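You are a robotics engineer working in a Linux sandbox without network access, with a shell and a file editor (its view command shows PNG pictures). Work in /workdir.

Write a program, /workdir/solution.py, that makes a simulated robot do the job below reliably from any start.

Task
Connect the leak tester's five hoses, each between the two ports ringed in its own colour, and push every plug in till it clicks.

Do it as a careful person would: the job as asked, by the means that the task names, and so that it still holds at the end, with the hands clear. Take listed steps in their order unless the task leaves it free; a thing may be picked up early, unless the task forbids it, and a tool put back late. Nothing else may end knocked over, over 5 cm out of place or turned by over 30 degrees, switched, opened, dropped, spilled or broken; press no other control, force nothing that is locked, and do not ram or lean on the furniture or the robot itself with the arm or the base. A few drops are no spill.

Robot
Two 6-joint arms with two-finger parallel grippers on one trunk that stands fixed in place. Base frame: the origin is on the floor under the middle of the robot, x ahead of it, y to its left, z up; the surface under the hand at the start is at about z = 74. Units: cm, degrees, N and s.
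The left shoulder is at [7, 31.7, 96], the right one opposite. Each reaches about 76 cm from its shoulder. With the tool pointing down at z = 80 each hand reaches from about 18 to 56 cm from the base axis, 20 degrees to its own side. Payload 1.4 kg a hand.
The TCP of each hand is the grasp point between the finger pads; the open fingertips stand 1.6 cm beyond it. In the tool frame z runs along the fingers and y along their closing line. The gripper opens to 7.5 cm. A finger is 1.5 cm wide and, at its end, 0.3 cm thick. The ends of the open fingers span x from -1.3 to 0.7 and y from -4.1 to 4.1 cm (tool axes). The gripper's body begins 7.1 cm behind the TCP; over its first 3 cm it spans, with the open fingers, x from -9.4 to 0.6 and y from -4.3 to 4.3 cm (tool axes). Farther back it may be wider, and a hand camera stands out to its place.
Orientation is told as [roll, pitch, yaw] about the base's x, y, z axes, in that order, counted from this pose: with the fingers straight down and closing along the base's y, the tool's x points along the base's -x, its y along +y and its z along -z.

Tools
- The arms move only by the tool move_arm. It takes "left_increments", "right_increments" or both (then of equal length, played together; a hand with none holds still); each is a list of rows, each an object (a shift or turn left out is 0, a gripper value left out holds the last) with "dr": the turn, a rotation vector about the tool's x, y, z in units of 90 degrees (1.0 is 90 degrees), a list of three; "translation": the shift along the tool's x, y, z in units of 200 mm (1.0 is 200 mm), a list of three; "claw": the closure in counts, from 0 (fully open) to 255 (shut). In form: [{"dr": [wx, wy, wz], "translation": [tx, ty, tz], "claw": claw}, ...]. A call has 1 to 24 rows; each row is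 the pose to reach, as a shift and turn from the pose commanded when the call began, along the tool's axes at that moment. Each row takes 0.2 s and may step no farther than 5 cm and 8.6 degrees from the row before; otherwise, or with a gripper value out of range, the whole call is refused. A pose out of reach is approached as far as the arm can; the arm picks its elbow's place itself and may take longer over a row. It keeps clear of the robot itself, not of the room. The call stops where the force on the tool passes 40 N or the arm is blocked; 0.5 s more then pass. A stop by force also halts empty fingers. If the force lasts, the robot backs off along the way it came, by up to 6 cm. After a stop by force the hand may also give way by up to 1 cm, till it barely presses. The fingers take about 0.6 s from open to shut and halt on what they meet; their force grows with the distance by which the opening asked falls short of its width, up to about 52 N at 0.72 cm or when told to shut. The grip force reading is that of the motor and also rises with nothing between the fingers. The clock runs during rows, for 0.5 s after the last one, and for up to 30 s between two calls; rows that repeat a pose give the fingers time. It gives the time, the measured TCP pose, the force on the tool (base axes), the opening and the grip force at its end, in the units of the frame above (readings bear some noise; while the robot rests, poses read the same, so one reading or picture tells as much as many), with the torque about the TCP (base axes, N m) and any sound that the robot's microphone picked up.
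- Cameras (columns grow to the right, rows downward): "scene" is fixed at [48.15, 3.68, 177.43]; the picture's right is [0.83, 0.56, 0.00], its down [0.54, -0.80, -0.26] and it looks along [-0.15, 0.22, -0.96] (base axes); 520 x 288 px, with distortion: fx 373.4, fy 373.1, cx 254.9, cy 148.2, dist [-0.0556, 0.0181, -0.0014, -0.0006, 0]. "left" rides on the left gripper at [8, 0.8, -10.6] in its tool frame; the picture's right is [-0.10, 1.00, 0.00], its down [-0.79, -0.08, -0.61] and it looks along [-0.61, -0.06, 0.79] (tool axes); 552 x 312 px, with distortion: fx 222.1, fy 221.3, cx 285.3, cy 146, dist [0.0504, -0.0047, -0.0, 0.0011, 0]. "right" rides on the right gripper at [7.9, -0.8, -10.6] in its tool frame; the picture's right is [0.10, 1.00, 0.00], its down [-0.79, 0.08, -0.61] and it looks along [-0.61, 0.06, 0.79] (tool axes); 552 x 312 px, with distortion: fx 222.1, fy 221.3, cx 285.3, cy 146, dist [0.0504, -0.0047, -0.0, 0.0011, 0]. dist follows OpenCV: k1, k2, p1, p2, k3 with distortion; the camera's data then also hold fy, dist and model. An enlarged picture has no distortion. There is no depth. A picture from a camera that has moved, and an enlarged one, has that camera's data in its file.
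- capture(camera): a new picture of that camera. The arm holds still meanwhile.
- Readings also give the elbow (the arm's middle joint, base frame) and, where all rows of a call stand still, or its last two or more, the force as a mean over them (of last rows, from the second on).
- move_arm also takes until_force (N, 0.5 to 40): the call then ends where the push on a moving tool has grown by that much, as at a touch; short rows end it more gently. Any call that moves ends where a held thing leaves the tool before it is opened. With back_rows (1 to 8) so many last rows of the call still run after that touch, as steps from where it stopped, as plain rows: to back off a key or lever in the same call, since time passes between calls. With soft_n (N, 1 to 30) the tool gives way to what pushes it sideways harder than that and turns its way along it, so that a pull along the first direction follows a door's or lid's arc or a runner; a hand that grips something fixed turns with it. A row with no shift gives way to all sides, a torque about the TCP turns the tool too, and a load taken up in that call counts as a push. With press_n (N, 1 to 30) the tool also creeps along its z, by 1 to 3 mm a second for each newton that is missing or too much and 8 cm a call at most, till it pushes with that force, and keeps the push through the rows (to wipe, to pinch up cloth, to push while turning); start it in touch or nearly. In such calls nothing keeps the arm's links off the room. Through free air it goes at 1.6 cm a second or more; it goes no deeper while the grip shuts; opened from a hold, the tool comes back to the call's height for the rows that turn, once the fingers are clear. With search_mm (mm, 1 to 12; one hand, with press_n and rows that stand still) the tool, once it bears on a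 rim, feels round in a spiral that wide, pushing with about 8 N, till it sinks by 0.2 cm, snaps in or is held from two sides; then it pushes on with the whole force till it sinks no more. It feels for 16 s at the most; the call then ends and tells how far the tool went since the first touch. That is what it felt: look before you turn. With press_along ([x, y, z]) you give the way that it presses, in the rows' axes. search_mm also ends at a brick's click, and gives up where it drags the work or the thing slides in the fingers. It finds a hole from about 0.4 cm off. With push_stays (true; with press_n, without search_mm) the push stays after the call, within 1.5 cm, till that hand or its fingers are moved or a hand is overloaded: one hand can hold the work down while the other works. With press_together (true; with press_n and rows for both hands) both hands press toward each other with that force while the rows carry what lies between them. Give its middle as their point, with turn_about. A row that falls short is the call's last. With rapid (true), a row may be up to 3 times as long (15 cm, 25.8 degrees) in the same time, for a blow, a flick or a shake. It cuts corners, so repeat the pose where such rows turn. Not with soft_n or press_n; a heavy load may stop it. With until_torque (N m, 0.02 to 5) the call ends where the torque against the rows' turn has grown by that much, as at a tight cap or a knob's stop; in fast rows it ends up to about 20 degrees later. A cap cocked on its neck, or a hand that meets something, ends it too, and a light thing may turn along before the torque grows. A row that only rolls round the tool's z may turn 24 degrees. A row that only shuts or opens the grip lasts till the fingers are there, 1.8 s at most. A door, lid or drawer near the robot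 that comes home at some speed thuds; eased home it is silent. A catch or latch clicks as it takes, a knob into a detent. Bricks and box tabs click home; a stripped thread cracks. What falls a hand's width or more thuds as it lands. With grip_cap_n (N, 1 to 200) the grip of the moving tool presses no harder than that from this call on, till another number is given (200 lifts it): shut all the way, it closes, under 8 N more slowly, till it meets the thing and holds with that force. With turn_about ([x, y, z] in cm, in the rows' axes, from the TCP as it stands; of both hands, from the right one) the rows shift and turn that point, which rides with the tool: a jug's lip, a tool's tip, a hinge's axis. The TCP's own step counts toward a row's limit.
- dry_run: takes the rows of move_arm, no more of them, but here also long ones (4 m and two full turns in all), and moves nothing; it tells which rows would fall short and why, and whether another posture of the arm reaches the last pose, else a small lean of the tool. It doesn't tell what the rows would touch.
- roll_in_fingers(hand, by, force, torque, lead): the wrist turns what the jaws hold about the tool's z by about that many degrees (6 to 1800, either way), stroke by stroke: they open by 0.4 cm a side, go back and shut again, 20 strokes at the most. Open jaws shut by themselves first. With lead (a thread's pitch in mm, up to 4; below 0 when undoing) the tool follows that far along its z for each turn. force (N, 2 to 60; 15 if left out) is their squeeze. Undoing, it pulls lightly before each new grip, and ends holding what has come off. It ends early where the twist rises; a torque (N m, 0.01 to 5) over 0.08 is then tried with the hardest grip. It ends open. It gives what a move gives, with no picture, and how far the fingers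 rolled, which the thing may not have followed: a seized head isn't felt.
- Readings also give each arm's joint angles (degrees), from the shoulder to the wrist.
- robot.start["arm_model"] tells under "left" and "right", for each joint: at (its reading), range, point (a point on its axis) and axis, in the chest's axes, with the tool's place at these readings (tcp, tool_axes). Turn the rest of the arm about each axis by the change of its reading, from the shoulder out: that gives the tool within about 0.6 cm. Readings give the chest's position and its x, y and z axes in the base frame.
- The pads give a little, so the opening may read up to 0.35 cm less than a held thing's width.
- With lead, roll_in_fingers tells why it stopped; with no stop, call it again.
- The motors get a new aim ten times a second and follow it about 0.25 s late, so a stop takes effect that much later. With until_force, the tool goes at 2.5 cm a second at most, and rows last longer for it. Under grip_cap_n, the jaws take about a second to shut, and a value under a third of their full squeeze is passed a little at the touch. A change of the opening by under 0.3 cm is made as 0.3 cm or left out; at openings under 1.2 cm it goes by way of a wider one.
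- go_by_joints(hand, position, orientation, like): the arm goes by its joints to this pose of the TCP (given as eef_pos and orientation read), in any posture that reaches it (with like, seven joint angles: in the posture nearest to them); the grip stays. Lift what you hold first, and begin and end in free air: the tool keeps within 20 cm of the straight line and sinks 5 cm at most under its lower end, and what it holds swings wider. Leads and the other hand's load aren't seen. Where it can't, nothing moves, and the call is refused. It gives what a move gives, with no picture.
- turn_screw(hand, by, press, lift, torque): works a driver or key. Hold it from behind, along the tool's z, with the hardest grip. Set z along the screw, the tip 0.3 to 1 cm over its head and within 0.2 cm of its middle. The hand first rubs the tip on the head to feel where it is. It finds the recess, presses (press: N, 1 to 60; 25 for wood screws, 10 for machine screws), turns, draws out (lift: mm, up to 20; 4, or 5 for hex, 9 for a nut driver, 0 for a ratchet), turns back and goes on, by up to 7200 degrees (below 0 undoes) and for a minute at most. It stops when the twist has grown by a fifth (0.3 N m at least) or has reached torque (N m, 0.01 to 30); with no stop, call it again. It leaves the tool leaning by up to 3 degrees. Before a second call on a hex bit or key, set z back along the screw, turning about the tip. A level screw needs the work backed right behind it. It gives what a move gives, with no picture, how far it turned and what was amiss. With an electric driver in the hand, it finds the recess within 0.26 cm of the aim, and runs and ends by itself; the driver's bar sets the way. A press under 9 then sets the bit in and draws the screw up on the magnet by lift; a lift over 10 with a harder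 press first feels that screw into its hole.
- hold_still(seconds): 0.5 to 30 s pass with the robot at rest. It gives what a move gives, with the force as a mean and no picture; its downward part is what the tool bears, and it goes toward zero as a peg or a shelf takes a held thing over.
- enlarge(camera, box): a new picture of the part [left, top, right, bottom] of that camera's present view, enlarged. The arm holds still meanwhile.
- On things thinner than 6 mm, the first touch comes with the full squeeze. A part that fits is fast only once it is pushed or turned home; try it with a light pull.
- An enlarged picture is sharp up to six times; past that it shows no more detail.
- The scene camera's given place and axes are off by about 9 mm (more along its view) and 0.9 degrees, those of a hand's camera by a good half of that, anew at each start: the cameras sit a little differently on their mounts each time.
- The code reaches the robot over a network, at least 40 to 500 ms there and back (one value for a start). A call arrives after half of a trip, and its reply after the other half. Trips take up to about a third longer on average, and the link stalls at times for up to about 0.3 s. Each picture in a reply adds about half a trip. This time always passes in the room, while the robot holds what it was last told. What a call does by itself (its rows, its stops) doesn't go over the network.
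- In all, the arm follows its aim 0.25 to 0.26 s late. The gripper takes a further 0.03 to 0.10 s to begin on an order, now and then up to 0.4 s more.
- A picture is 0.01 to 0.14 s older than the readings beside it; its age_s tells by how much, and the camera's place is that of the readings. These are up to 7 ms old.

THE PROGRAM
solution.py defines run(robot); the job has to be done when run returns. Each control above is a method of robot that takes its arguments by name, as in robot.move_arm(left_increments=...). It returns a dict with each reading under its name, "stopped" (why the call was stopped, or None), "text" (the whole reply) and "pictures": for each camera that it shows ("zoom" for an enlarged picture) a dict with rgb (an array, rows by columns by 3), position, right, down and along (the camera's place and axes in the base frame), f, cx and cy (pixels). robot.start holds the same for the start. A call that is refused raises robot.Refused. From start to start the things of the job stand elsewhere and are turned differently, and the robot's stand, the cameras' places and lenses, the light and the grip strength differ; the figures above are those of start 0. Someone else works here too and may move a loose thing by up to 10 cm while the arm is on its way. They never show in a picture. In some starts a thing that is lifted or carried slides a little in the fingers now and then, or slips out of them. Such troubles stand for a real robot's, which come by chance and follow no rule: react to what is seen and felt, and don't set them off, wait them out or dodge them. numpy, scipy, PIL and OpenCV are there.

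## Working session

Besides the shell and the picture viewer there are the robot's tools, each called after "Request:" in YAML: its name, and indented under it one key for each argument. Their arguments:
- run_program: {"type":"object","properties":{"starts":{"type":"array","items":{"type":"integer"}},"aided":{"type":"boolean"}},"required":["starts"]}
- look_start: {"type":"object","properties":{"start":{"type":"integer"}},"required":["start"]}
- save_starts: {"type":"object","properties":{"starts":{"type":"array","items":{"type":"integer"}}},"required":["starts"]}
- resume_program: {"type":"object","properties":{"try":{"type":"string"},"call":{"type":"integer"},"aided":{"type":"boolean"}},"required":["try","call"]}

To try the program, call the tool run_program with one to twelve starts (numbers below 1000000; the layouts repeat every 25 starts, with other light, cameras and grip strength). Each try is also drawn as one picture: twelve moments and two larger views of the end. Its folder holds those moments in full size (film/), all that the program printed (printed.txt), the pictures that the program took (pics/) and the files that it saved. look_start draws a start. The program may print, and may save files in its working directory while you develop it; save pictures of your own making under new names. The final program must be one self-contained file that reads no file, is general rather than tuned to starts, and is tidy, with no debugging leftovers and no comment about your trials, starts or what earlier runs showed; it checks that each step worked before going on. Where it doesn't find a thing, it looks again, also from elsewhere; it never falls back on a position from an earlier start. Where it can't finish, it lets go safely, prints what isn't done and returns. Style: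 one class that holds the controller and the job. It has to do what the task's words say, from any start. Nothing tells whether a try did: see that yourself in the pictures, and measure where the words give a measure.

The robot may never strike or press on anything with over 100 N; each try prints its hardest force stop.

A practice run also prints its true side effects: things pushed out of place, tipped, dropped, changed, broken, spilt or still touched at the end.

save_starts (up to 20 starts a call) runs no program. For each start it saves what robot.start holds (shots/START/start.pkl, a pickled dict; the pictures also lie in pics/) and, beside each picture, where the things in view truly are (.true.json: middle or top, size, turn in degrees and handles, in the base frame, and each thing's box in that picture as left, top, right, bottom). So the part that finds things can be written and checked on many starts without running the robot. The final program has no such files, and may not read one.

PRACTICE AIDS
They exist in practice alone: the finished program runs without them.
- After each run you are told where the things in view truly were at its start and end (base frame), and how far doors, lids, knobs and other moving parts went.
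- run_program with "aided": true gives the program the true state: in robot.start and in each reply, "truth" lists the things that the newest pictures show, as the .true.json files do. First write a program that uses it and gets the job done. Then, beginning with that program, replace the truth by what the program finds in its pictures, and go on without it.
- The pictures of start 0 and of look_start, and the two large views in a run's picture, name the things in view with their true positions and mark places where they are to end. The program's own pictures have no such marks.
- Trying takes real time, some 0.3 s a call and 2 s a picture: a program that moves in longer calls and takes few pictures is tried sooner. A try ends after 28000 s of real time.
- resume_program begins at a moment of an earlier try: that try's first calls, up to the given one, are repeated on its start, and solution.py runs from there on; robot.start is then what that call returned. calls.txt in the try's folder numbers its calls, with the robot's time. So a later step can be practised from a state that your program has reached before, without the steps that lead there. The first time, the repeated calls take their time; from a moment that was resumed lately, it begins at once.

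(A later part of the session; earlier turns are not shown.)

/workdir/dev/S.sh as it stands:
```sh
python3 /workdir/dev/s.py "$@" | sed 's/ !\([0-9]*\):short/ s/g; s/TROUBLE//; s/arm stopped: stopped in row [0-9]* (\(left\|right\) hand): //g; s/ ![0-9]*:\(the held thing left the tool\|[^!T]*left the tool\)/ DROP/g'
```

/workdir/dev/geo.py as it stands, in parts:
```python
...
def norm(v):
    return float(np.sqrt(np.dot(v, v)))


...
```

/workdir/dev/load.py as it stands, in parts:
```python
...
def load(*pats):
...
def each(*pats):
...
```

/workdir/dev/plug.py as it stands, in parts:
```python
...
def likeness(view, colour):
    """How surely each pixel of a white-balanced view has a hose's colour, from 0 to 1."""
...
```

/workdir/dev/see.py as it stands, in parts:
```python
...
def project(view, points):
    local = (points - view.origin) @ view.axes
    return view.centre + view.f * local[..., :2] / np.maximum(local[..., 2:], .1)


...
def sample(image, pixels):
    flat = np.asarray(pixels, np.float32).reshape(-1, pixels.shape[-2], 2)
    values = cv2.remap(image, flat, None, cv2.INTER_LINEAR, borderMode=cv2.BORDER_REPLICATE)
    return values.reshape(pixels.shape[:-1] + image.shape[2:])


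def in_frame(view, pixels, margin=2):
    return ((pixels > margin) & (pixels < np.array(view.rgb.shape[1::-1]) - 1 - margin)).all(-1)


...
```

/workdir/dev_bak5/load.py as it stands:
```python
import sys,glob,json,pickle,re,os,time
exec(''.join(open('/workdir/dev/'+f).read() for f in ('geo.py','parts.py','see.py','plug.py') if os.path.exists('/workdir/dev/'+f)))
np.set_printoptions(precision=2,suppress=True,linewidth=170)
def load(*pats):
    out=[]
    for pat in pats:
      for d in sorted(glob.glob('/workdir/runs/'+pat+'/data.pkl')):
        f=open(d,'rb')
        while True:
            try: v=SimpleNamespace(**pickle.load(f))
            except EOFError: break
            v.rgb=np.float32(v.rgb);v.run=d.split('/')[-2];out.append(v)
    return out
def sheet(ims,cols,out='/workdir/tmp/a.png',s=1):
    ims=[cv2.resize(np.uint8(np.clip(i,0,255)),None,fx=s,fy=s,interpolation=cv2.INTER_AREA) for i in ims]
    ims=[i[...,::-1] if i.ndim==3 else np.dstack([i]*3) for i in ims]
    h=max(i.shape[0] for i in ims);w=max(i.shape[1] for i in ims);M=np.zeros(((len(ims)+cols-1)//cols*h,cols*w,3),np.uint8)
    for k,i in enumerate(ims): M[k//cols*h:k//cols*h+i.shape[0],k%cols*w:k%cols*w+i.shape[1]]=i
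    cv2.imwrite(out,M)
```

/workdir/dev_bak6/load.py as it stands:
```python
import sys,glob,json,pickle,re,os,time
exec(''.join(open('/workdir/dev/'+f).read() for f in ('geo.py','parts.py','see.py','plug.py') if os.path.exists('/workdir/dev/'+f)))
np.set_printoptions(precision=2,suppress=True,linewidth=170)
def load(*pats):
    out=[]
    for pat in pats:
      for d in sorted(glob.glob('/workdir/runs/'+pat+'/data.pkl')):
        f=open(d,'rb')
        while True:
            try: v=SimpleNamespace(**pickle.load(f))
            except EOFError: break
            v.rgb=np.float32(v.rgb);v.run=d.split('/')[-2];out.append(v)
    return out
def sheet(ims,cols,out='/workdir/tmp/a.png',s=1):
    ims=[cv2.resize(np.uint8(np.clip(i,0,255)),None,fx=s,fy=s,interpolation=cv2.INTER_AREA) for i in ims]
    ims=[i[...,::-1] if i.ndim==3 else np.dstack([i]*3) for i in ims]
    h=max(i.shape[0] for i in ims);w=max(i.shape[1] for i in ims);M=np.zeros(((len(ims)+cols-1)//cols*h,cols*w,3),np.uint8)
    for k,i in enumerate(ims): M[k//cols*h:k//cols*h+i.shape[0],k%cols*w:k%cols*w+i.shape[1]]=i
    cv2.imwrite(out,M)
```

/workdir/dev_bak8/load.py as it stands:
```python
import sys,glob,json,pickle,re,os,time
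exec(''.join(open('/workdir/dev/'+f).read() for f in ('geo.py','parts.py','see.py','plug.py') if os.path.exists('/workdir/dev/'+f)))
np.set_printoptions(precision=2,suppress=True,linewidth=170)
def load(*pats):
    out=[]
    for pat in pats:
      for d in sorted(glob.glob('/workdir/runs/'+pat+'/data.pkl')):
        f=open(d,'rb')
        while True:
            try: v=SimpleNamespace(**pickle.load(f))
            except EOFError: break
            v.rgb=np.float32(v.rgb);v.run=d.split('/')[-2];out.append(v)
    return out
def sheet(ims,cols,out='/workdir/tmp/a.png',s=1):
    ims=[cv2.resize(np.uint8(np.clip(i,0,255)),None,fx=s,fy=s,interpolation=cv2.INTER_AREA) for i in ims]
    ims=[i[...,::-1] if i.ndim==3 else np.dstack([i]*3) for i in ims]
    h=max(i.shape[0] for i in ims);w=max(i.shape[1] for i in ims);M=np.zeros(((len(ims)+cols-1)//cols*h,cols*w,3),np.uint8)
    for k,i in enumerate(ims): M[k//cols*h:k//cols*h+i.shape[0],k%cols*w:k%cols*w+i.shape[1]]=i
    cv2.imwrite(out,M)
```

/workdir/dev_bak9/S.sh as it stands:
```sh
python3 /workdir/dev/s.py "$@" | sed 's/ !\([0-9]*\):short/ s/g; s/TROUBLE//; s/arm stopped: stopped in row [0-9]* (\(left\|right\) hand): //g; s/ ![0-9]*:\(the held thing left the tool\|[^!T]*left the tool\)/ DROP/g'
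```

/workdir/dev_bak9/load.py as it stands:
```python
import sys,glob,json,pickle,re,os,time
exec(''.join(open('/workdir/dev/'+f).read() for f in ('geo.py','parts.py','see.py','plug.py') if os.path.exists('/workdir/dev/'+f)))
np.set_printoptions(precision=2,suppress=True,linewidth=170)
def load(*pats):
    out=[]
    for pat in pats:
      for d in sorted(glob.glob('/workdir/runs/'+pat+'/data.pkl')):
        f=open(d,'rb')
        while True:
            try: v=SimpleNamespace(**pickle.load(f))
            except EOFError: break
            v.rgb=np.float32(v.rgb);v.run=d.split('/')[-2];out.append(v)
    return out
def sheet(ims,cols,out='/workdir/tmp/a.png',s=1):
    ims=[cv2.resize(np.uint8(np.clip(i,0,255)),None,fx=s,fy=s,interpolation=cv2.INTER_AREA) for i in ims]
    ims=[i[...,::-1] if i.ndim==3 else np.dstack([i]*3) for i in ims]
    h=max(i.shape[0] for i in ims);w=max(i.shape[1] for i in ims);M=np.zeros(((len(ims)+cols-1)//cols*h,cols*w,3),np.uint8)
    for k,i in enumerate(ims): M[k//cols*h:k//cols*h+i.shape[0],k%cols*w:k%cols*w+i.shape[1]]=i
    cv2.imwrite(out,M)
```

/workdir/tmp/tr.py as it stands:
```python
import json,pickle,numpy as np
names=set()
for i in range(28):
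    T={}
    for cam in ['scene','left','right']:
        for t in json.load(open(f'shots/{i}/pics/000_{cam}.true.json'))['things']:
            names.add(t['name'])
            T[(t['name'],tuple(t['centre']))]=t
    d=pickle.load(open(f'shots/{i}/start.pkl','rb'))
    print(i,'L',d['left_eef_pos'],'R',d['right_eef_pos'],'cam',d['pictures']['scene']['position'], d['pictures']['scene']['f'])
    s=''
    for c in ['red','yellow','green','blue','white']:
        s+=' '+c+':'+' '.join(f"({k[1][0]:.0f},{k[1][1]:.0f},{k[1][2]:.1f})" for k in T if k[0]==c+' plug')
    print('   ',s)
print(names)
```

```bash
cd /workdir; for s in 60 64 63 68; do sh dev/S.sh "037_start$s" | cut -c1-520; done
```

```text
#### 037_start60 band 26.5 {'red': 0, 'yellow': 0, 'green': 0, 'blue': 61, 'white': 0} pinch blue [25.95 7.63 -4.2 ] 0 aside -0.22 [-0.08 -0.05 -0.3 ] shift [2.11 0.08 0. ] pinched 0.45 band 26.5 {'red': 0, 'yellow': 0, 'green': 0, 'blue': 0, 'white': 0} follow(2.9,1.5,-6.8) follow(1.7,-0.9,4.7)
73(0) G[32,-6 h88 d0] φ62 C C φ27 φ26 x g0.3 OK21
122(1) G[30,9 h0 d42] c4 F F0.5 F φ-3 φ-3~ x x x OK21
182(2) W[39,-8 h-61 d2] φ63~ C C φ20 φ20 OK21
225(3) W[32,4 h4 d28] F F φ2~ φ7? OK21
260(4) Y[24,-5 h113 d-4] back(0.2,-0.2,0.8) at(0.1,0.1,-0.8) T273:something keeps hand off yellow plug
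277(4) Y[24,-5 h112 d-4] back(0.4,-0.1,0.5) at(0.0,0.3,-0.6) DROP T295:he
300(4) Y[24,-5 h112 d-4] back(0.2,-0.1,0.6) at(0.1,0.1,-0.6) rg0.3 φ62 C C T333:has left fingers
337(4) R[25,-3 h-85 d0] φ69 C C φ13 φ14 OK21
385(5) R[32,5 h-3 d33] F0.7 F F φ8 φ7 OK21
422(6) B[22,-1 h-95 d-8] pinch blue [23.18 4.52 -4.2 ] 5 aside -0.37 [ 0.08 0.12 -0.12] shift [6.72 0.02 0. ] pinched 0.45
453(6) B[29,-1 h-88 d0] φ62 C C φ28 φ29 OK21
494(7) B[28,-15 h-27 d39] F F φ9 φ7 OK21
531(8) Y[48,-9 h34 d-2] c6 back(-0.9,0.1,0.6) at(0.2,1.0,-2.7) T558:something keeps hand off yellow plug
562(8) Y[48,-9 h34 d-1] hov1.5(0.6,-0.0) c6 !586:rce on the tool passed its limit at 40 N T586:fo
591(8) Y[48,-9 h34 d-1] c6 back(-0.9,0.1,0.5) at(0.3,1.1,-2.6) T618:something keeps hand off yellow plug
622(8) Y[48,-9 h34 d-1] hov1.5(0.6,-0.0) c6 back(-0.9,0.1,1.0) at(-0.0,1.0,-3.1) T649:something keeps hand off yellow plug
653(8) Y[48,-9 h34 d-2] c6 back(-0.9,0.1,0.5) at(0.3,1.0,-2.7) T680:something keeps hand off yellow plug
684(8) Y[48,-9 h34 d-2] c6 back(-0.9,0.2,0.4) at(0.2,1.1,-2.5) T711:something keeps hand off yellow plug
715(8) Y[48,-9 h34 d-1] c6 at(0.2,1.0,-2.8) T743:something keeps hand off yellow plug
747(8) Y[48,-9 h34 d-2] hov1.5(0.6,0.1) c6 at(0.2,0.9,-2.7) T775:something keeps hand off yellow plug
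779(8) Y[48,-9 h35 d-2] c6 back(-0.9,0.1,0.6) at(0.2,1.0,-2.7) T806:something keeps hand off yellow plug
810(8) Y[48,-9 h35 d-2] c6 back(-0.9,0.1,0.5) at(0.2,1.1,-2.7) T837:something keeps hand off yellow plug
841(8) Y[48,-9 h34 d-2] hov1.5(0.6,-0.0) c6 back(-0.9,0.1,0.5) at(0.3,1.1,-2.6) T868:something keeps hand off yellow plug
872(8) Y[48,-9 h34 d-2] c6 back(-0.9,0.1,0.6) at(0.1,1.0,-2.8) T899:something keeps hand off yellow plug
903(8) Y[48,-9 h34 d-2] hov1.5(0.8,-0.0) c6 back(-1.5,0.1,1.1) at(0.2,1.2,-3.3) T932:something keeps hand off yellow plug END 8 1568.2
#### 037_start64
30(0) G[24,-12 h93 d0] c3 φ64 C0.4 C C φ35 φ40 C C φ28 φ28 OK21
98(1) G[28,11 h51 d48] c7 F0.5 F F φ7 φ6 OK21
140(2) B[27,-4 h-81 d0] φ67 C C φ26 φ25 x OK21
195(3) B[32,-10 h7 d21] c4 F0.9 F0.8 F0.7 F F φ24 φ24 x OK21
248(4) Y[26,-19 h91 d0] c6 φ71 C C φ36 φ36 OK21
294(5) Y[28,-18 h30 d9] hov0.9(0.6,1.2) T302:yellow has moved
307(5) Y[28,-18 h5 d22] F0.6 F F0.5 F φ2 φ2 x OK21
359(6) R[26,-15 h-102 d0] c6 φ78 C C φ30 φ28 OK21
405(7) R[30,7 h0 d38] c7 T420:red was missed
425(7) R[33,6 h-5 d22] c5 F-1.8 F-1.7 φ-20? !456:heard: pop φ-18? φ-19? φ-18? F1.4 F1.4 F1.4 F1.3 F0.7 DROP T475:he
480(7) seats [((1, 3), 0.76)] seats [] seats [((1, 1), 0.53)] seats [] T509:red was lost from sight
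514(6) W[38,-6 h-59 d0] hov0.8(-0.1,0.1) c6 rg-0.3 φ71~ C C φ26 φ-9? OK21
578(7) W[32,6 h12 d21] hov1.1(-0.1,1.1) c5 F F0.6 F0.6 F0.5 F0.5 φ-13? φ5? φ13? φ17? F0.8 F0.7 F0.7 F0.6 F0.5 F φ-11? F0.6 F0.6 F0.4 F F φ1~ φ2 x g0.5 OK26
671(8) T686:no loose in sight: red
693(8) follow(8.4,-6.4,0.0) T708:no loose in sight: red
715(8) T738:red was lost from sight
743(8) T766:red was lost from sight
771(8) T792:red was lost from sight
797(8) T820:red was lost from sight
825(8) T840:no loose in sight: red
847(8) follow(-8.2,6.2,-0.2) T866:no loose in sight: red
873(8) follow(8.1,-6.2,0.0) T888:no loose in sight: red
895(8) follow(-8.1,6.2,-0.1) T922:red was lost from sight
927(8) follow(8.1,-6.3,-0.0) T950:red was lost from sight
955(8) follow(-8.1,6.2,0.1) T981:red was lost from sight END 8 1723.3
#### 037_start63
32(0) B[25,-14 h-91 d0] φ65 C C φ20 φ21 x x OK21
89(1) B[32,-14 h3 d26] at(-0.6,-0.0,-0.5) rg-0.2 F F-0.8 φ-19? φ-2? φ-2? φ-8? F F φ-3? φ-5? F F-0.7 φ-2? φ5? T162:blue does not show in fingers
170(1) B[27,-14 h28 d38] F F φ5 φ6 OK26
210(2) Y[26,-11 h109 d0] back(1.1,-0.3,-0.4) rg0.1 φ69 C DROP T244:he
249(2) Y[24,-7 h-167 d-1] c4 φ78 C C φ20 φ20 OK21
296(3) Y[30,-11 h16 d24] F F φ-1 φ0 x g0.5 OK31
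346(4) R[33,24 h109 d0] c6 φ74 C C φ7 φ9 OK21
395(5) R[31,5 h2 d36] F F0.4 F φ11 φ11 OK21
437(6) G[29,-22 h77 d0] at(-0.1,-0.1,0.5) φ65 C C φ24 φ25 !486:the tool changed by as much as was asked OK21 hooked [-0.2, -0.5, 0.0] !489:the tool changed by as much as was asked hooked [0.4, 0.6, -0.8]
494(7) G[32,9 h-8 d23] F F φ-0 φ3~ OK26
537(8) W[46,22 h124 d0] pinch white [48.04 20.25 -4.2 ] 50 aside -0.24 [0.37 0.17 0.95] shift [-9.09 -4.17 0. ] pinched 0.0 T569:white hose was missed
573(8) W[46,22 h123 d-5] pinch white [48.6 18.01 -4.2 ] 50 aside -0.21 [ 0.01 -0.05 0.41] shift [-9.09 -4.16 0. ] pinched 0.46
612(8) !613:heard: thud W[33,23 h122 d0] c4 rg-0.6 φ70 C C φ10 φ10 x OK21
678(9) W[32,-2 h9 d34] F F0.4 F φ11 φ11 x OK21
735(10) seats [] seats [] seats [] seats [] seats [] END 10 1176.5
#### 037_start68
32(0) G[27,-3 h71 d0] c4 φ73 C C φ36 φ33 OK21
71(1) G[28,10 h0 d49] c8 F0.6 F F φ28 φ28 OK21
106(2) B[25,5 h-89 d0] c6 φ75 C C φ31 φ31 x OK21
151(3) B[30,-12 h-13 d41] c7 F F φ5 φ6 OK21
184(4) W[34,0 h-96 d-6] c6 rg-0.4 φ68~ C C φ26 φ26 OK21
233(5) W[32,8 h26 d24] c7 F0.6 F0.5 F0.4 F F φ-18~ F1.0 F0.8 F0.5 F F φ13 !268:heard: pop φ14 !282:heard: thud OK26
283(6) seats [((1, 2), 0.89)] seats [] seats [] seats [] anew white (0, 0) back(0.8,-0.6,0.1) !301:rce on the tool passed its limit at 40 N T301:f
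308(5) anew white (0, 0) T315:white was missed
321(5) anew white (0, 0) !328:rce on the tool passed its limit at 40 N T328:f
335(5) anew white (0, 0) T342:white was missed
348(5) anew white (0, 0) unplug 8 [ 0.15 -0.3 0.26] {'snap'} !358:heard: pop unplug 14 [ 1.48 -0.67 2.7 ] {'pop'} !359:the tool changed by as much as was asked hooked [-0.2, 0.2, -1.9] !362:the tool changed by as much as was asked hooked [-0.3, -0.6, -0.9] !365:the tool changed by as much as was asked hooked [0.3, 0.2, -1.2] !368:the tool changed by as much as was asked hooked [-0.6, 1.1, -2.0] !371:the tool changed by as much as was asked hooked [-0.2, 0.7, -0.9] !373:heard: pop, pop laid out [21.92 -6.66 -1.07]
383(4) seats [((1, 0), 0.78), ((0, 1), 0.85)] seats [] seats [] seats [] Y[29,4 h103 d-1] c3 rg-0.5 φ68 C C φ27 φ28 OK21
440(3) Y[32,-15 h47 d-13] hov0.5(0.3,0.3) c5 T446:yellow has moved
451(3) Y[31,-14 h-13 d22] c5 F F φ20 φ20 OK21
487(4) R[26,4 h-103 d0] rg-0.5 φ71 C C φ30 φ29 OK21
531(5) R[32,12 h7 d26] c9 F0.7 F0.6 F F φ5 φ6~ OK21
564(6) W[30,-0 h118 d7] hov1.5(0.1,-0.6) c4 rg-0.5 φ74 C C φ30 φ30 OK21
613(7) W[23,-9 h4 d36] hov1.1(0.6,-0.0) c4 T627:white was missed
631(7) W[22,-11 h-118 d1] T636:white is out of reach
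641(7) anew white (1, 2) unplug 8 [0.14 0.08 0.33] {'snap'} !651:heard: pop unplug 14 [1.25 0.22 3.24] {'pop'} laid out [ 21.71 -11.34 -0.73]
661(6) B[29,4 h91 d0] c6 φ81 C C φ42 C C φ8? φ7? φ6? φ6? F F-0.8 φ28? φ3? F-0.7 F-0.8 φ26? φ5? T727:blue does not show in fingers laid out [21.27 -0.57 1. ]
740(6) B[24,0 h-75 d-11] rg-0.5 φ73 C C φ41 C C-0.8 φ10? φ19? φ-9? φ12? F F φ11? φ4? F F φ18? φ10? T815:blue does not show in fingers laid out [ 21.5 -12.11 -1.85]
828(6) B[28,-7 h-109 d0] c3 rg-0.4 φ74 C C φ29 φ29 x OK21
883(7) T905:no loose in sight: blue
912(7) T927:no loose in sight: blue
934(7) anew blue (1, 0) unplug 8 [0.05 0.01 0.13] {'snap'} !943:heard: pop unplug 14 [ 1.87 -0.56 3.8 ] {'pop'} laid out [ 21.61 -11.5 -1.06]
953(6) W[31,-9 h164 d-2] c3 rg-0.5 φ76 C C φ39 C-1.2 C-1.2 φ20? φ1? φ11? φ9? F-0.9 F-0.8 φ14? φ40? F F-0.8 φ11? φ31? T1029:white does not show in fingers laid out [ 21.11 -11.75 -1.53]
1042(6) B[17,-20 h-65 d43] pinch blue [ 23.52 -15.04 -4.2 ] 41 aside 1.01 [ 0.37 -0.23 1.49] shift [9.28 3.72 0. ] pinched 0.0 T1072:blue hose was missed
1076(6) B[23,-11 h47 d36] c8 T1101:blue was missed
1105(6) B[24,-12 h54 d19] back(-0.2,0.1,-0.4) rg0.7 φ63 C C φ50 C C φ44 C-0.7 C-0.8 φ79~ C0.7 C0.6 C0.6 C0.6 C φ44 T1175:blue does not stand up in fingers laid out [ 21.66 -11.91 -1.93]
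1187(6) B[27,2 h91 d0] c4 φ69 C C φ39 C C-0.7 φ-6? φ5? φ19? φ-4? F F φ10? φ6? F-0.8 F-0.7 φ8? φ16? T1254:blue does not show in fingers laid out [ 21.28 -12.1 -2.01] END 6 2228.2
```

```bash
cd /workdir; cat tmp/t32.py; python3 tmp/t32.py 037 .6 61:close:462-470 61:close:533-545 61:close:618-630 61:close:1028-1050 50:close:751-770 50:close:842-850 50:close:893-905 50:close:696-712
```

```text
exec(open('/workdir/dev/load.py').read())
ims=[]
for a in sys.argv[3:]:
    s,tags,r=a.split(':'); lo,hi=map(int,r.split('-'))
    for v in load(sys.argv[1]+'_start'+s):
        if v.tag in tags.split(',') and lo<=v.n<=hi:
            im=np.uint8(255*(v.rgb/255)**.8);cv2.putText(im,'%s %d %s'%(s,v.n,v.tag),(3,20),0,.8,(255,0,255),2,cv2.LINE_AA);ims.append(im)
sheet(ims[:20],4,s=float(sys.argv[2]))
```

View /workdir/tmp/a.png

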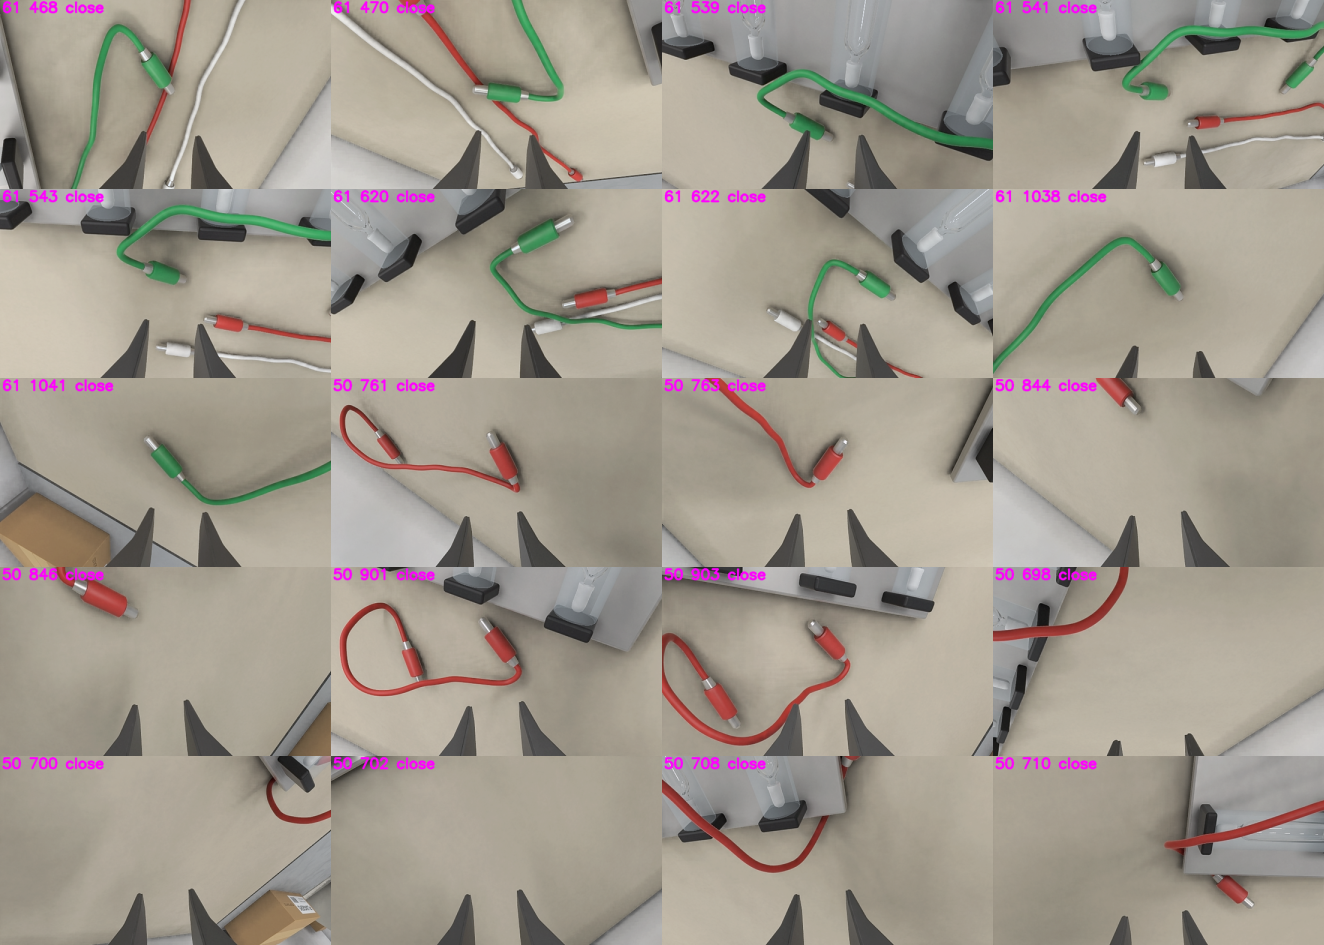

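```bash
cd /workdir; python3 tmp/t32.py 037 .6 61:hover,held:123-175 63:hover,held:89-128 64:hover,held:425-462 68:hover,held:233-275; ls runs/037_start64/pics | grep -c zoom; grep -c side runs/037_start6[1348]/log.txt
```

```text
650
runs/037_start61/log.txt:195
runs/037_start63/log.txt:98
runs/037_start64/log.txt:89
runs/037_start68/log.txt:1
```

View /workdir/tmp/a.png

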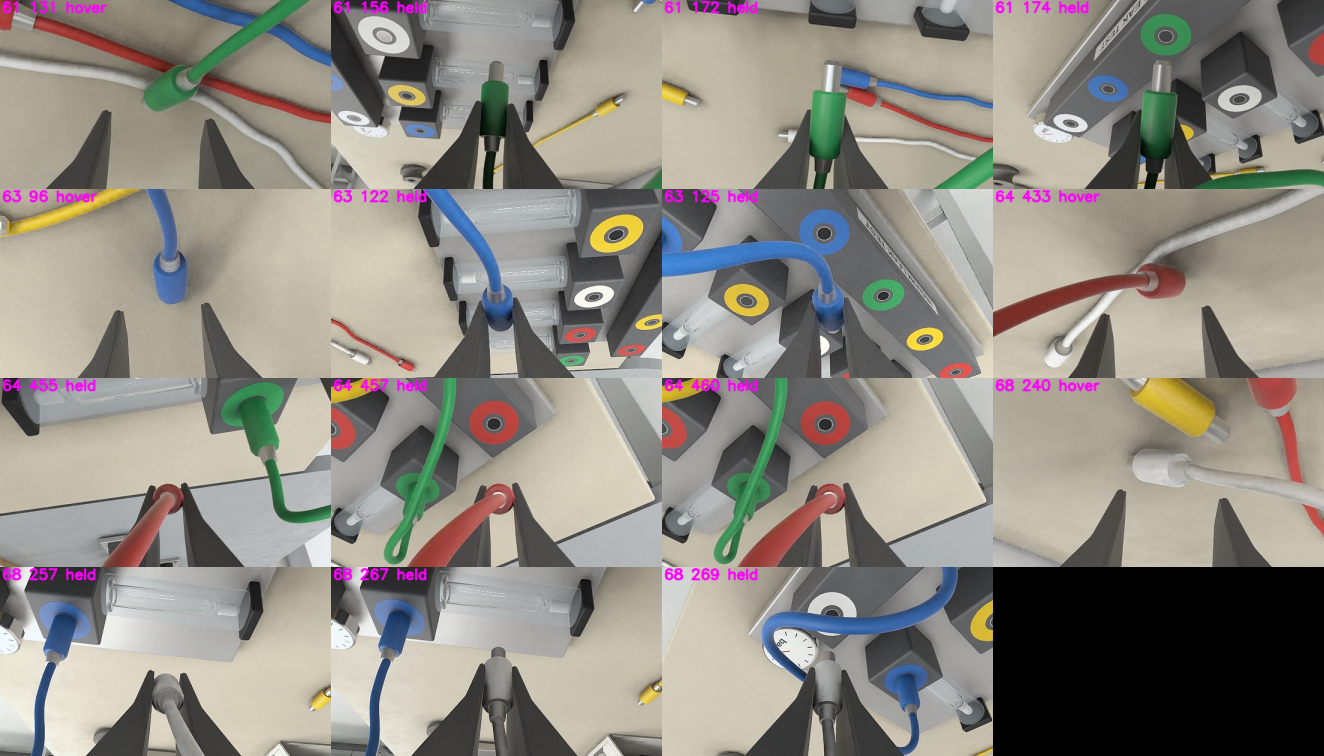

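```bash
cd /workdir; cat dev/tr.py; python3 dev/tr.py 037_start95 white | cut -c1-150 | head -20; grep -E '^(band|pinch|tug|follow|TROUBLE|room)' runs/037_start50/log.txt | head -40 | cut -c1-110; python3 tmp/t32.py 037 .6 50:survey:30-225 60:hover,survey:531-560 60:hover:260-275
```

```text
exec(open('/workdir/dev/load.py').read())
# tr.py run colour [a-b]: changes of the true plug places, in the tester's frame
a,b=[int(x) for x in sys.argv[3].split('-')] if len(sys.argv)>3 else (0,1e9)
last=[]
for v in load(sys.argv[1]):
    if not a<=v.n<=b or v.tag=='held': continue
    o,yaw=v.tester
    for t in v.truth:
        if t['name']==sys.argv[2]+' plug':
            c=np.array(t['centre'])
            if all(norm(c-l)>.8 for l in last[-3:]):
                last.append(c); print(v.n,v.tag,'base',c,'local',((c-o)@turn(UP,yaw)).round(1),'yaw',t['yaw'],'tilt',t['tilt'])
33 tester base [74.  -0.5 74.7] local [45.2 26.1 -4. ] yaw 7.0 tilt 90
33 tester base [ 77.7 -32.9  74.7] local [49.1 -6.3 -4. ] yaw -178.0 tilt 90
274 close base [ 75.3 -32.6  74.7] local [46.7 -6.  -4. ] yaw -167.0 tilt 90
417 close base [82.4 -0.1 74.7] local [53.5 26.5 -4. ] yaw -173.0 tilt 90
417 close base [ 80.1 -32.4  74.7] local [51.5 -5.8 -4. ] yaw -12.0 tilt 90
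room [4.53 4.31] 4.4 (array([17.84, 36.22, 78.75]), np.float64(-0.6016955887324954))
band 26.3 {'red': 45, 'yellow': 0, 'green': 70, 'blue': 0, 'white': 0}
pinch green [ 24.95 -19.87  -4.2 ] 0 aside 0.08 [-0.14 -0.   -0.3 ] shift [ 2.99 -0.03  0.  ]
pinched 0.43
band 26.3 {'red': 44, 'yellow': 0, 'green': 32, 'blue': 0, 'white': 0}
pinch red [23.23  2.6  -4.2 ] 5 aside -0.11 [-0.02  0.07 -0.2 ] shift [ 4.68 -0.05  0.  ]
pinched 0.43
tug 4 [ 0.97 -1.63  0.29]
band 26.3 {'red': 50, 'yellow': 0, 'green': 37, 'blue': 0, 'white': 0}
pinch red [24.28  6.04 -4.2 ] 0 aside 0.06 [-0.13 -0.02 -0.29] shift [ 5.62 -0.06  0.  ]
pinched 0.43
tug 4 [ 1.77 -1.63  0.27]
tug 8 [ 0.39 -2.42  0.03]
band 26.3 {'red': 35, 'yellow': 0, 'green': 31, 'blue': 0, 'white': 0}
pinch red [23.95 12.36 -4.2 ] 0 aside 0.43 [-0.1  -0.04 -0.23] shift [ 8.14 -0.09  0.  ]
pinched 0.43
tug 4 [ 4.69 -1.34  1.1 ]
tug 8 [ 2.78 -1.15  1.  ]
tug 11 [ 1.26 -0.94  0.98]
band 26.3 {'red': 10, 'yellow': 0, 'green': 32, 'blue': 0, 'white': 0}
pinch green [ 25.57 -22.32  -4.2 ] 0 aside 0.22 [-0.01  0.01 -0.26] shift [ 4.26 -0.04  0.  ]
pinched 0.43
band 26.3 {'red': 11, 'yellow': 0, 'green': 0, 'blue': 0, 'white': 0}
pinch red [26.73 14.42 -4.2 ] 0 aside 0.37 [-0.02 -0.05 -0.14] shift [14.44 -0.15  0.  ]
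pinched 0.47
TROUBLE the arm stopped: stopped in row 4 (left hand): the arm was blocked (hand on something outside); the co
room [4.53 4.31] 4.4 (array([17.84, 36.22, 78.75]), np.float64(-0.6016955887324954))
band 26.3 {'red': 0, 'yellow': 0, 'green': 0, 'blue': 0, 'white': 0}
follow [ 2.31 -0.27 -6.52] 9
room [3.81 1.21] 2.0115719649264188 (array([20.14, 35.95, 78.75]), np.float64(-7.124611626904448))
room [3.81 1.21] 2.0115719649264188 (array([20.14, 35.95, 78.75]), np.float64(-7.124611626904448))
follow [ 0.59 -0.46  1.55] 10
room [2.85 0.81] 1.3250205408310936 (array([20.73, 35.49, 78.75]), np.float64(-5.5698527271121865))
room [2.85 0.81] 1.3250205408310936 (array([20.73, 35.49, 78.75]), np.float64(-5.5698527271121865))
room [2.85 0.81] 1.3250205408310936 (array([20.73, 35.49, 78.75]), np.float64(-5.5698527271121865))
follow [ 2.21 -1.33  5.02] 9
TROUBLE the arm stopped: stopped in row 9 (left hand): the held thing left the tool; the commanded pose is now
TROUBLE the red plug is out of reach
TROUBLE the red plug is out of reach
follow [-0.68 -0.11  1.6 ] 2
```

View /workdir/tmp/a.png

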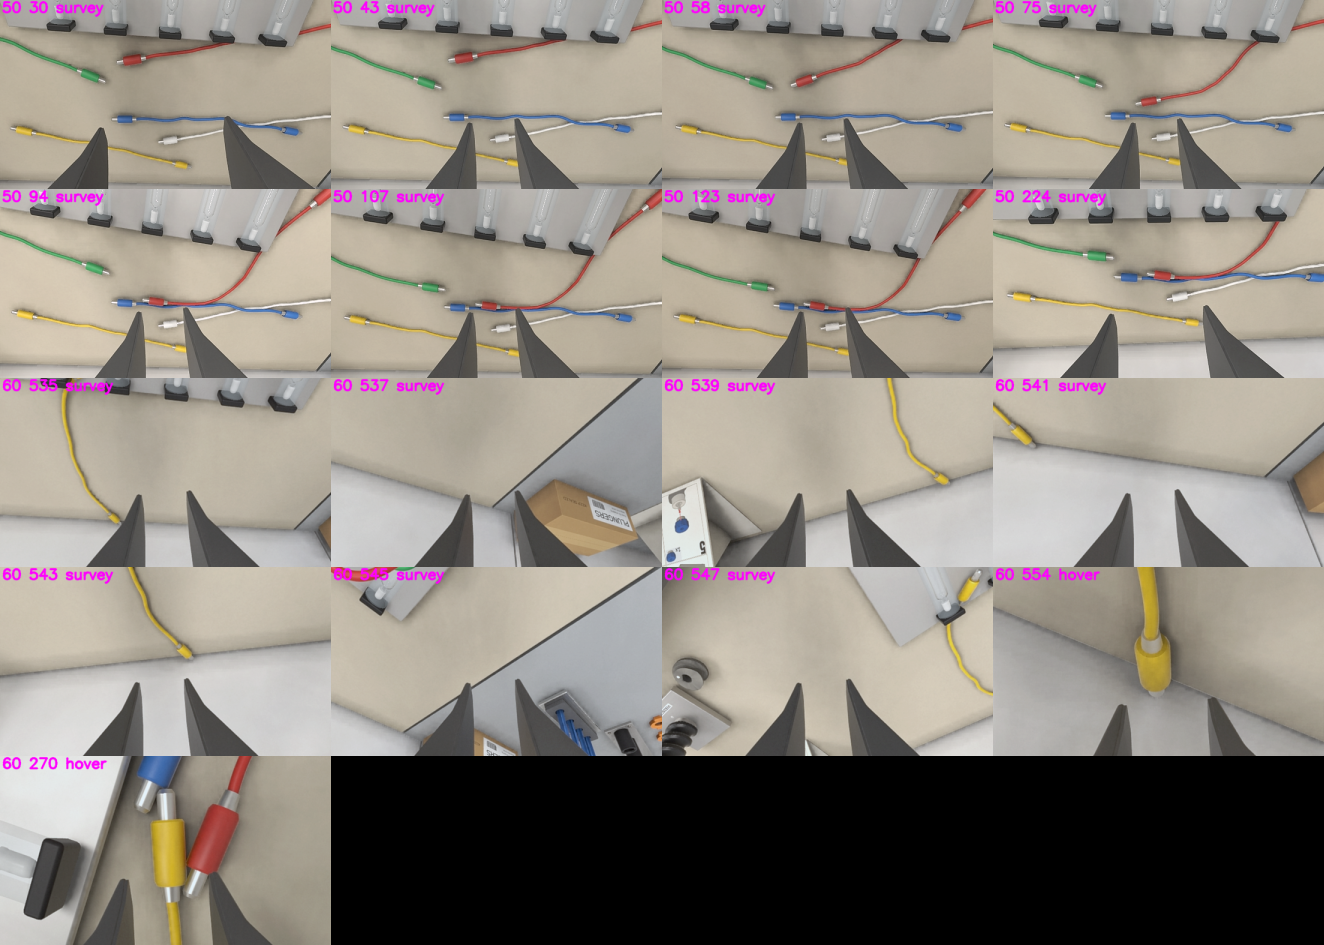

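```bash
cd /workdir; cat dev/load.py | head -30; cat > tmp/t50.py <<'EOF'
exec(open('/workdir/dev/load.py').read())
import glob
def wall(view, table, y0):
    sure = likeness(view, 'white')
    best = []
    xs = np.arange(55, 100, .5)
    for slope in (-.1,-.05,0,.05,.1):
        ys = np.arange(-24, 24.1, 1.)
        pts = np.stack([xs[:, None] + slope * ys, y0 + ys + 0 * xs[:, None], table + 0 * (xs[:, None] + ys)], -1)
        px = project(view, pts); ok = in_frame(view, px)
        val = sample(view.rgb, px)
        white = (sample(sure, px) * ok).sum(1) / np.maximum(ok.sum(1), 10)
        step = np.convolve(white, [1,1,1,-1,-1,-1], 'same') / 3
        k = np.argmax(step); best.append((round(float(step[k]),2), float(xs[k]), slope, round(float(white[max(k-6,0):k-1].mean()),2)))
    return max(best)
for d in sorted(glob.glob('/workdir/runs/03[47]_start*')):
    s = int(d.split('start')[1]); out = []
    for v in each(d.split('/')[-1]):
        if v.tag == 'survey':
            v.rgb = np.float32(v.rgb)
            out.append(wall(v, v.table, v.tester[0][1]))
            if len(out) == 1: t = v.tester
            if len(out) > 2: break
    print('L%d' % (s % 25), s, np.round(t[0][:2], 1), round(t[1]), out)
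EOF
python3 tmp/t50.py 2>&1 | sort -V
cat > tmp/t51.py <<'EOF'
import glob,re,numpy as np
num=lambda s:[float(x) for x in re.findall(r'-?\d+\.?\d*(?:e-?\d+)?',re.sub(r'np\.float\d+','',s))]
rows=[]
for d in sorted(glob.glob('/workdir/runs/03[247]_start*')):
    st=None
    for l in open(d+'/log.txt'):
        if l.startswith('== mark'): n=(len(num(l))-1)//2; st=dict(second=n%2,piv=[],rg=0)
        elif st is None: continue
        elif l.startswith('measured'): v=num(l); st['dip']=-np.degrees(np.arcsin(v[5]))
        elif l.startswith('picked'): v=num(l); st['lean0']=v[4]; st['len0']=float(np.linalg.norm(np.array(v[1:4])-[-.5,0,1]))
        elif l.startswith('regrip'): st['rg']=1
        elif l.startswith('pivot -1'): st['piv'].append(num(l)[4])
        elif l.startswith('held') and 'back' not in l and st['second'] and st['piv'] and 'done' not in st:
            v=num(l); st['done']=1
            rows.append((st['dip'],st['lean0'],st['len0'],st['rg'],st['piv'][0],min(st['piv']),v[0]+v[1],v[5],np.linalg.norm(np.array(v[2:5])-[-.3,0,1])))
r=np.array(rows); ok=r[:,6]>1.3
print(len(r),ok.sum(),'length pct',np.percentile(r[ok,8],[2,10,25,50,75,90,98]).round(2),'lean',np.percentile(r[ok,7],[2,10,25,50,75,90,98]).round(0))
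for lo,hi in((-20,17),(17,30),(30,42),(42,55),(55,90)):
    m=(r[:,0]>=lo)&(r[:,0]<hi); print(lo,hi,m.sum(),(m&ok).sum(),'len',r[m&ok,8].mean().round(2),r[m&ok,8].std().round(2),'planned',r[m&ok,2].mean().round(2),'lean0',r[m,1].mean().round(0),'lean',r[m&ok,7].mean().round(0),r[m&ok,7].std().round(0))
print('min short of seen',np.percentile(r[ok,5],[0,2,10,50]).round(2)); print('unseen: dip lean0 len0 rg short minshort merit'); print(r[~ok][:,:7].round(1))
EOF
python3 tmp/t51.py
```

```text
import sys,glob,json,pickle,re,os,time
exec(''.join(open('/workdir/dev/'+f).read() for f in ('geo.py','parts.py','see.py','plug.py') if os.path.exists('/workdir/dev/'+f)))
np.set_printoptions(precision=2,suppress=True,linewidth=170)
def load(*pats):
    out=[]
    for pat in pats:
      for d in sorted(glob.glob('/workdir/runs/'+pat+'/data.pkl')):
        f=open(d,'rb')
        while True:
            try: v=SimpleNamespace(**pickle.load(f))
            except EOFError: break
            v.rgb=np.float32(v.rgb);v.run=d.split('/')[-2];out.append(v)
    return out
def sheet(ims,cols,out='/workdir/tmp/a.png',s=1):
    ims=[cv2.resize(np.uint8(np.clip(i,0,255)),None,fx=s,fy=s,interpolation=cv2.INTER_AREA) for i in ims]
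    ims=[i[...,::-1] if i.ndim==3 else np.dstack([i]*3) for i in ims]
    h=max(i.shape[0] for i in ims);w=max(i.shape[1] for i in ims);M=np.zeros(((len(ims)+cols-1)//cols*h,cols*w,3),np.uint8)
    for k,i in enumerate(ims): M[k//cols*h:k//cols*h+i.shape[0],k%cols*w:k%cols*w+i.shape[1]]=i
    cv2.imwrite(out,M)
def each(*pats):
    for pat in pats:
      for d in sorted(glob.glob('/workdir/runs/'+pat+'/data.pkl')):
        f=open(d,'rb')
        while True:
            try: v=SimpleNamespace(**pickle.load(f))
            except EOFError: break
            v.rgb=np.float32(v.rgb);v.run=d.split('/')[-2];yield v
L0 25 [17.8 36.3] -2 [(0.39, 73.5, 0, 0.0), (0.54, 73.5, 0, 0.0), (0.38, 73.5, 0, 0.0)]
L0 50 [17.8 36.2] -1 [(0.4, 73.0, 0, 0.0), (0.37, 73.5, 0, 0.0), (0.35, 73.5, 0, 0.0)]
L1 26 [28.  34.4] -4 [(0.56, 83.5, 0, 0.0), (0.6, 83.5, 0, 0.0), (0.6, 83.5, 0, 0.0)]
L2 52 [24.9 34.9] 0 [(0.46, 82.5, 0, 0.0), (0.52, 82.0, 0, 0.0), (0.51, 82.0, 0, 0.0)]
L3 53 [25.7 38.6] -6 [(0.45, 78.5, 0, 0.0), (0.71, 78.5, 0, 0.0), (0.72, 78.5, 0, 0.0)]
L5 30 [19.4 37.4] 6 [(0.6, 73.5, 0, 0.0), (0.69, 73.5, 0, 0.0), (0.38, 74.0, 0, 0.0)]
L7 32 [24.3 36.7] 3 [(0.6, 77.0, 0, 0.0), (0.57, 77.0, 0, 0.0), (0.54, 77.0, 0, 0.0)]
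L8 33 [ 33.3 -26. ] 1 [(0.56, 87.5, -0.05, 0.01), (0.51, 87.5, -0.05, 0.0), (0.51, 87.5, -0.05, 0.0)]
L9 59 [28.2 43.6] -6 [(0.54, 82.5, 0, 0.0), (0.54, 83.0, 0, 0.0), (0.52, 83.0, 0, 0.0)]
L10 35 [18.3 39.2] 2 [(0.43, 73.5, 0, 0.0), (0.58, 73.5, 0.05, 0.02), (0.51, 74.0, 0.05, 0.02)]
L10 60 [18.2 39.1] 2 [(0.57, 73.5, 0, 0.0), (0.5, 73.5, 0, 0.0), (0.61, 73.5, 0, 0.0)]
L11 36 [ 32.1 -27.8] 5 [(0.76, 86.0, 0.05, 0.0), (0.61, 86.0, 0.05, 0.0), (0.6, 86.0, 0.05, 0.0)]
L11 61 [ 32.1 -27.7] 5 [(0.72, 85.5, 0.05, 0.0), (0.64, 86.0, 0.05, 0.0), (0.58, 86.0, 0.05, 0.0)]
L13 63 [24.  38.7] 1 [(0.6, 81.0, 0, 0.0), (0.45, 81.0, 0, 0.01), (0.47, 81.0, 0, 0.0)]
L14 64 [32.7 37.4] 3 [(0.59, 88.5, 0, 0.0), (0.65, 88.5, 0, 0.0), (0.67, 88.5, 0, 0.0)]
L16 66 [21.2 37. ] -1 [(0.51, 77.0, 0, 0.0), (0.43, 77.0, 0, 0.0), (0.51, 77.0, 0, 0.0)]
L17 42 [18.  39.1] 7 [(0.5, 73.5, 0, 0.0), (0.57, 74.0, 0, 0.0), (0.55, 73.5, 0, 0.0)]
L18 68 [ 35.  -26.3] -2 [(0.63, 55.0, 0, 0.2), (0.62, 55.0, 0, 0.17), (0.66, 55.0, -0.05, 0.18)]
L20 45 [ 28.7 -26.3] 0 [(0.59, 85.5, 0, 0.0), (0.51, 85.5, 0, 0.0), (0.51, 86.0, 0, 0.0)]
L20 95 [ 28.6 -26.2] 0 [(0.64, 85.5, 0, 0.0), (0.52, 85.5, 0, 0.0), (0.52, 85.5, 0, 0.0)]
L21 46 [20.6 38.6] -4 [(0.6, 74.5, 0, 0.0), (0.51, 74.5, 0, 0.0), (0.59, 74.5, 0, 0.0)]
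L21 71 [20.5 38.6] -3 [(0.2, 74.0, 0, 0.0), (0.54, 74.5, 0, 0.0), (0.68, 74.5, 0, 0.0)]
L22 47 [18.8 34. ] 0 [(0.46, 73.0, 0, 0.0), (0.5, 73.0, 0, 0.0), (0.36, 73.0, 0, 0.0)]
L24 49 [17.2 36.1] 3 [(0.41, 73.0, 0.05, 0.0), (0.57, 73.0, 0.05, 0.0), (0.37, 73.5, 0.05, 0.0)]
177 160 length pct [2.11 2.45 2.74 2.98 3.16 3.39 3.75] lean [-4.  1.  5.  8. 11. 16. 24.]
-20 17 10 8 len 3.2 0.55 planned 2.97 lean0 -55.0 lean 14.0 6.0
17 30 41 36 len 3.07 0.36 planned 2.36 lean0 -46.0 lean 7.0 10.0
30 42 68 63 len 2.99 0.33 planned 2.4 lean0 -46.0 lean 7.0 4.0
42 55 39 35 len 2.8 0.32 planned 2.41 lean0 -38.0 lean 10.0 6.0
55 90 19 18 len 2.73 0.38 planned 2.37 lean0 -32.0 lean 11.0 7.0
min short of seen [-0.61 -0.28 -0.12  0.13]
unseen: dip lean0 len0 rg short minshort merit
[[ 30.7 -49.    2.4   0.   -0.1  -0.1   1.1]
 [ 41.3 -54.    2.4   0.   -0.   -0.    1.2]
 [ 54.1 -50.    2.5   0.   -0.3  -0.3   1.1]
 [ 36.2 -54.    2.4   0.   -0.1  -0.1   1.2]
 [ 71.8 -32.    2.2   0.   -0.2  -0.2   1.2]
 [ 42.1 -53.    2.5   0.   -0.   -0.    1.3]
 [ 54.1 -34.    2.5   0.    0.1   0.1   1.2]
 [ 29.3 -51.    2.5   0.   -0.1  -0.1   1.3]
 [ -9.2 -64.    2.8   0.    0.2  -0.8   1.1]
 [ 36.2 -27.    2.4   0.    0.3   0.2   1.1]
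 [ 32.  -48.    2.3   0.    0.3   0.2   1.2]
 [ 44.4 -30.    2.1   0.    0.6   0.2   1.1]
 [ -0.6 -55.    2.7   1.    0.6  -1.3   1.3]
 [ 26.7 -60.    2.7   1.    0.3  -0.8   1.2]
 [ 22.3 -31.    2.5   0.   -1.8  -1.8   1.2]
 [ 21.7 -36.    2.2   0.    0.2   0.2   0.9]
 [ 21.7 -53.    2.5   0.    0.3   0.3   1.2]]
```

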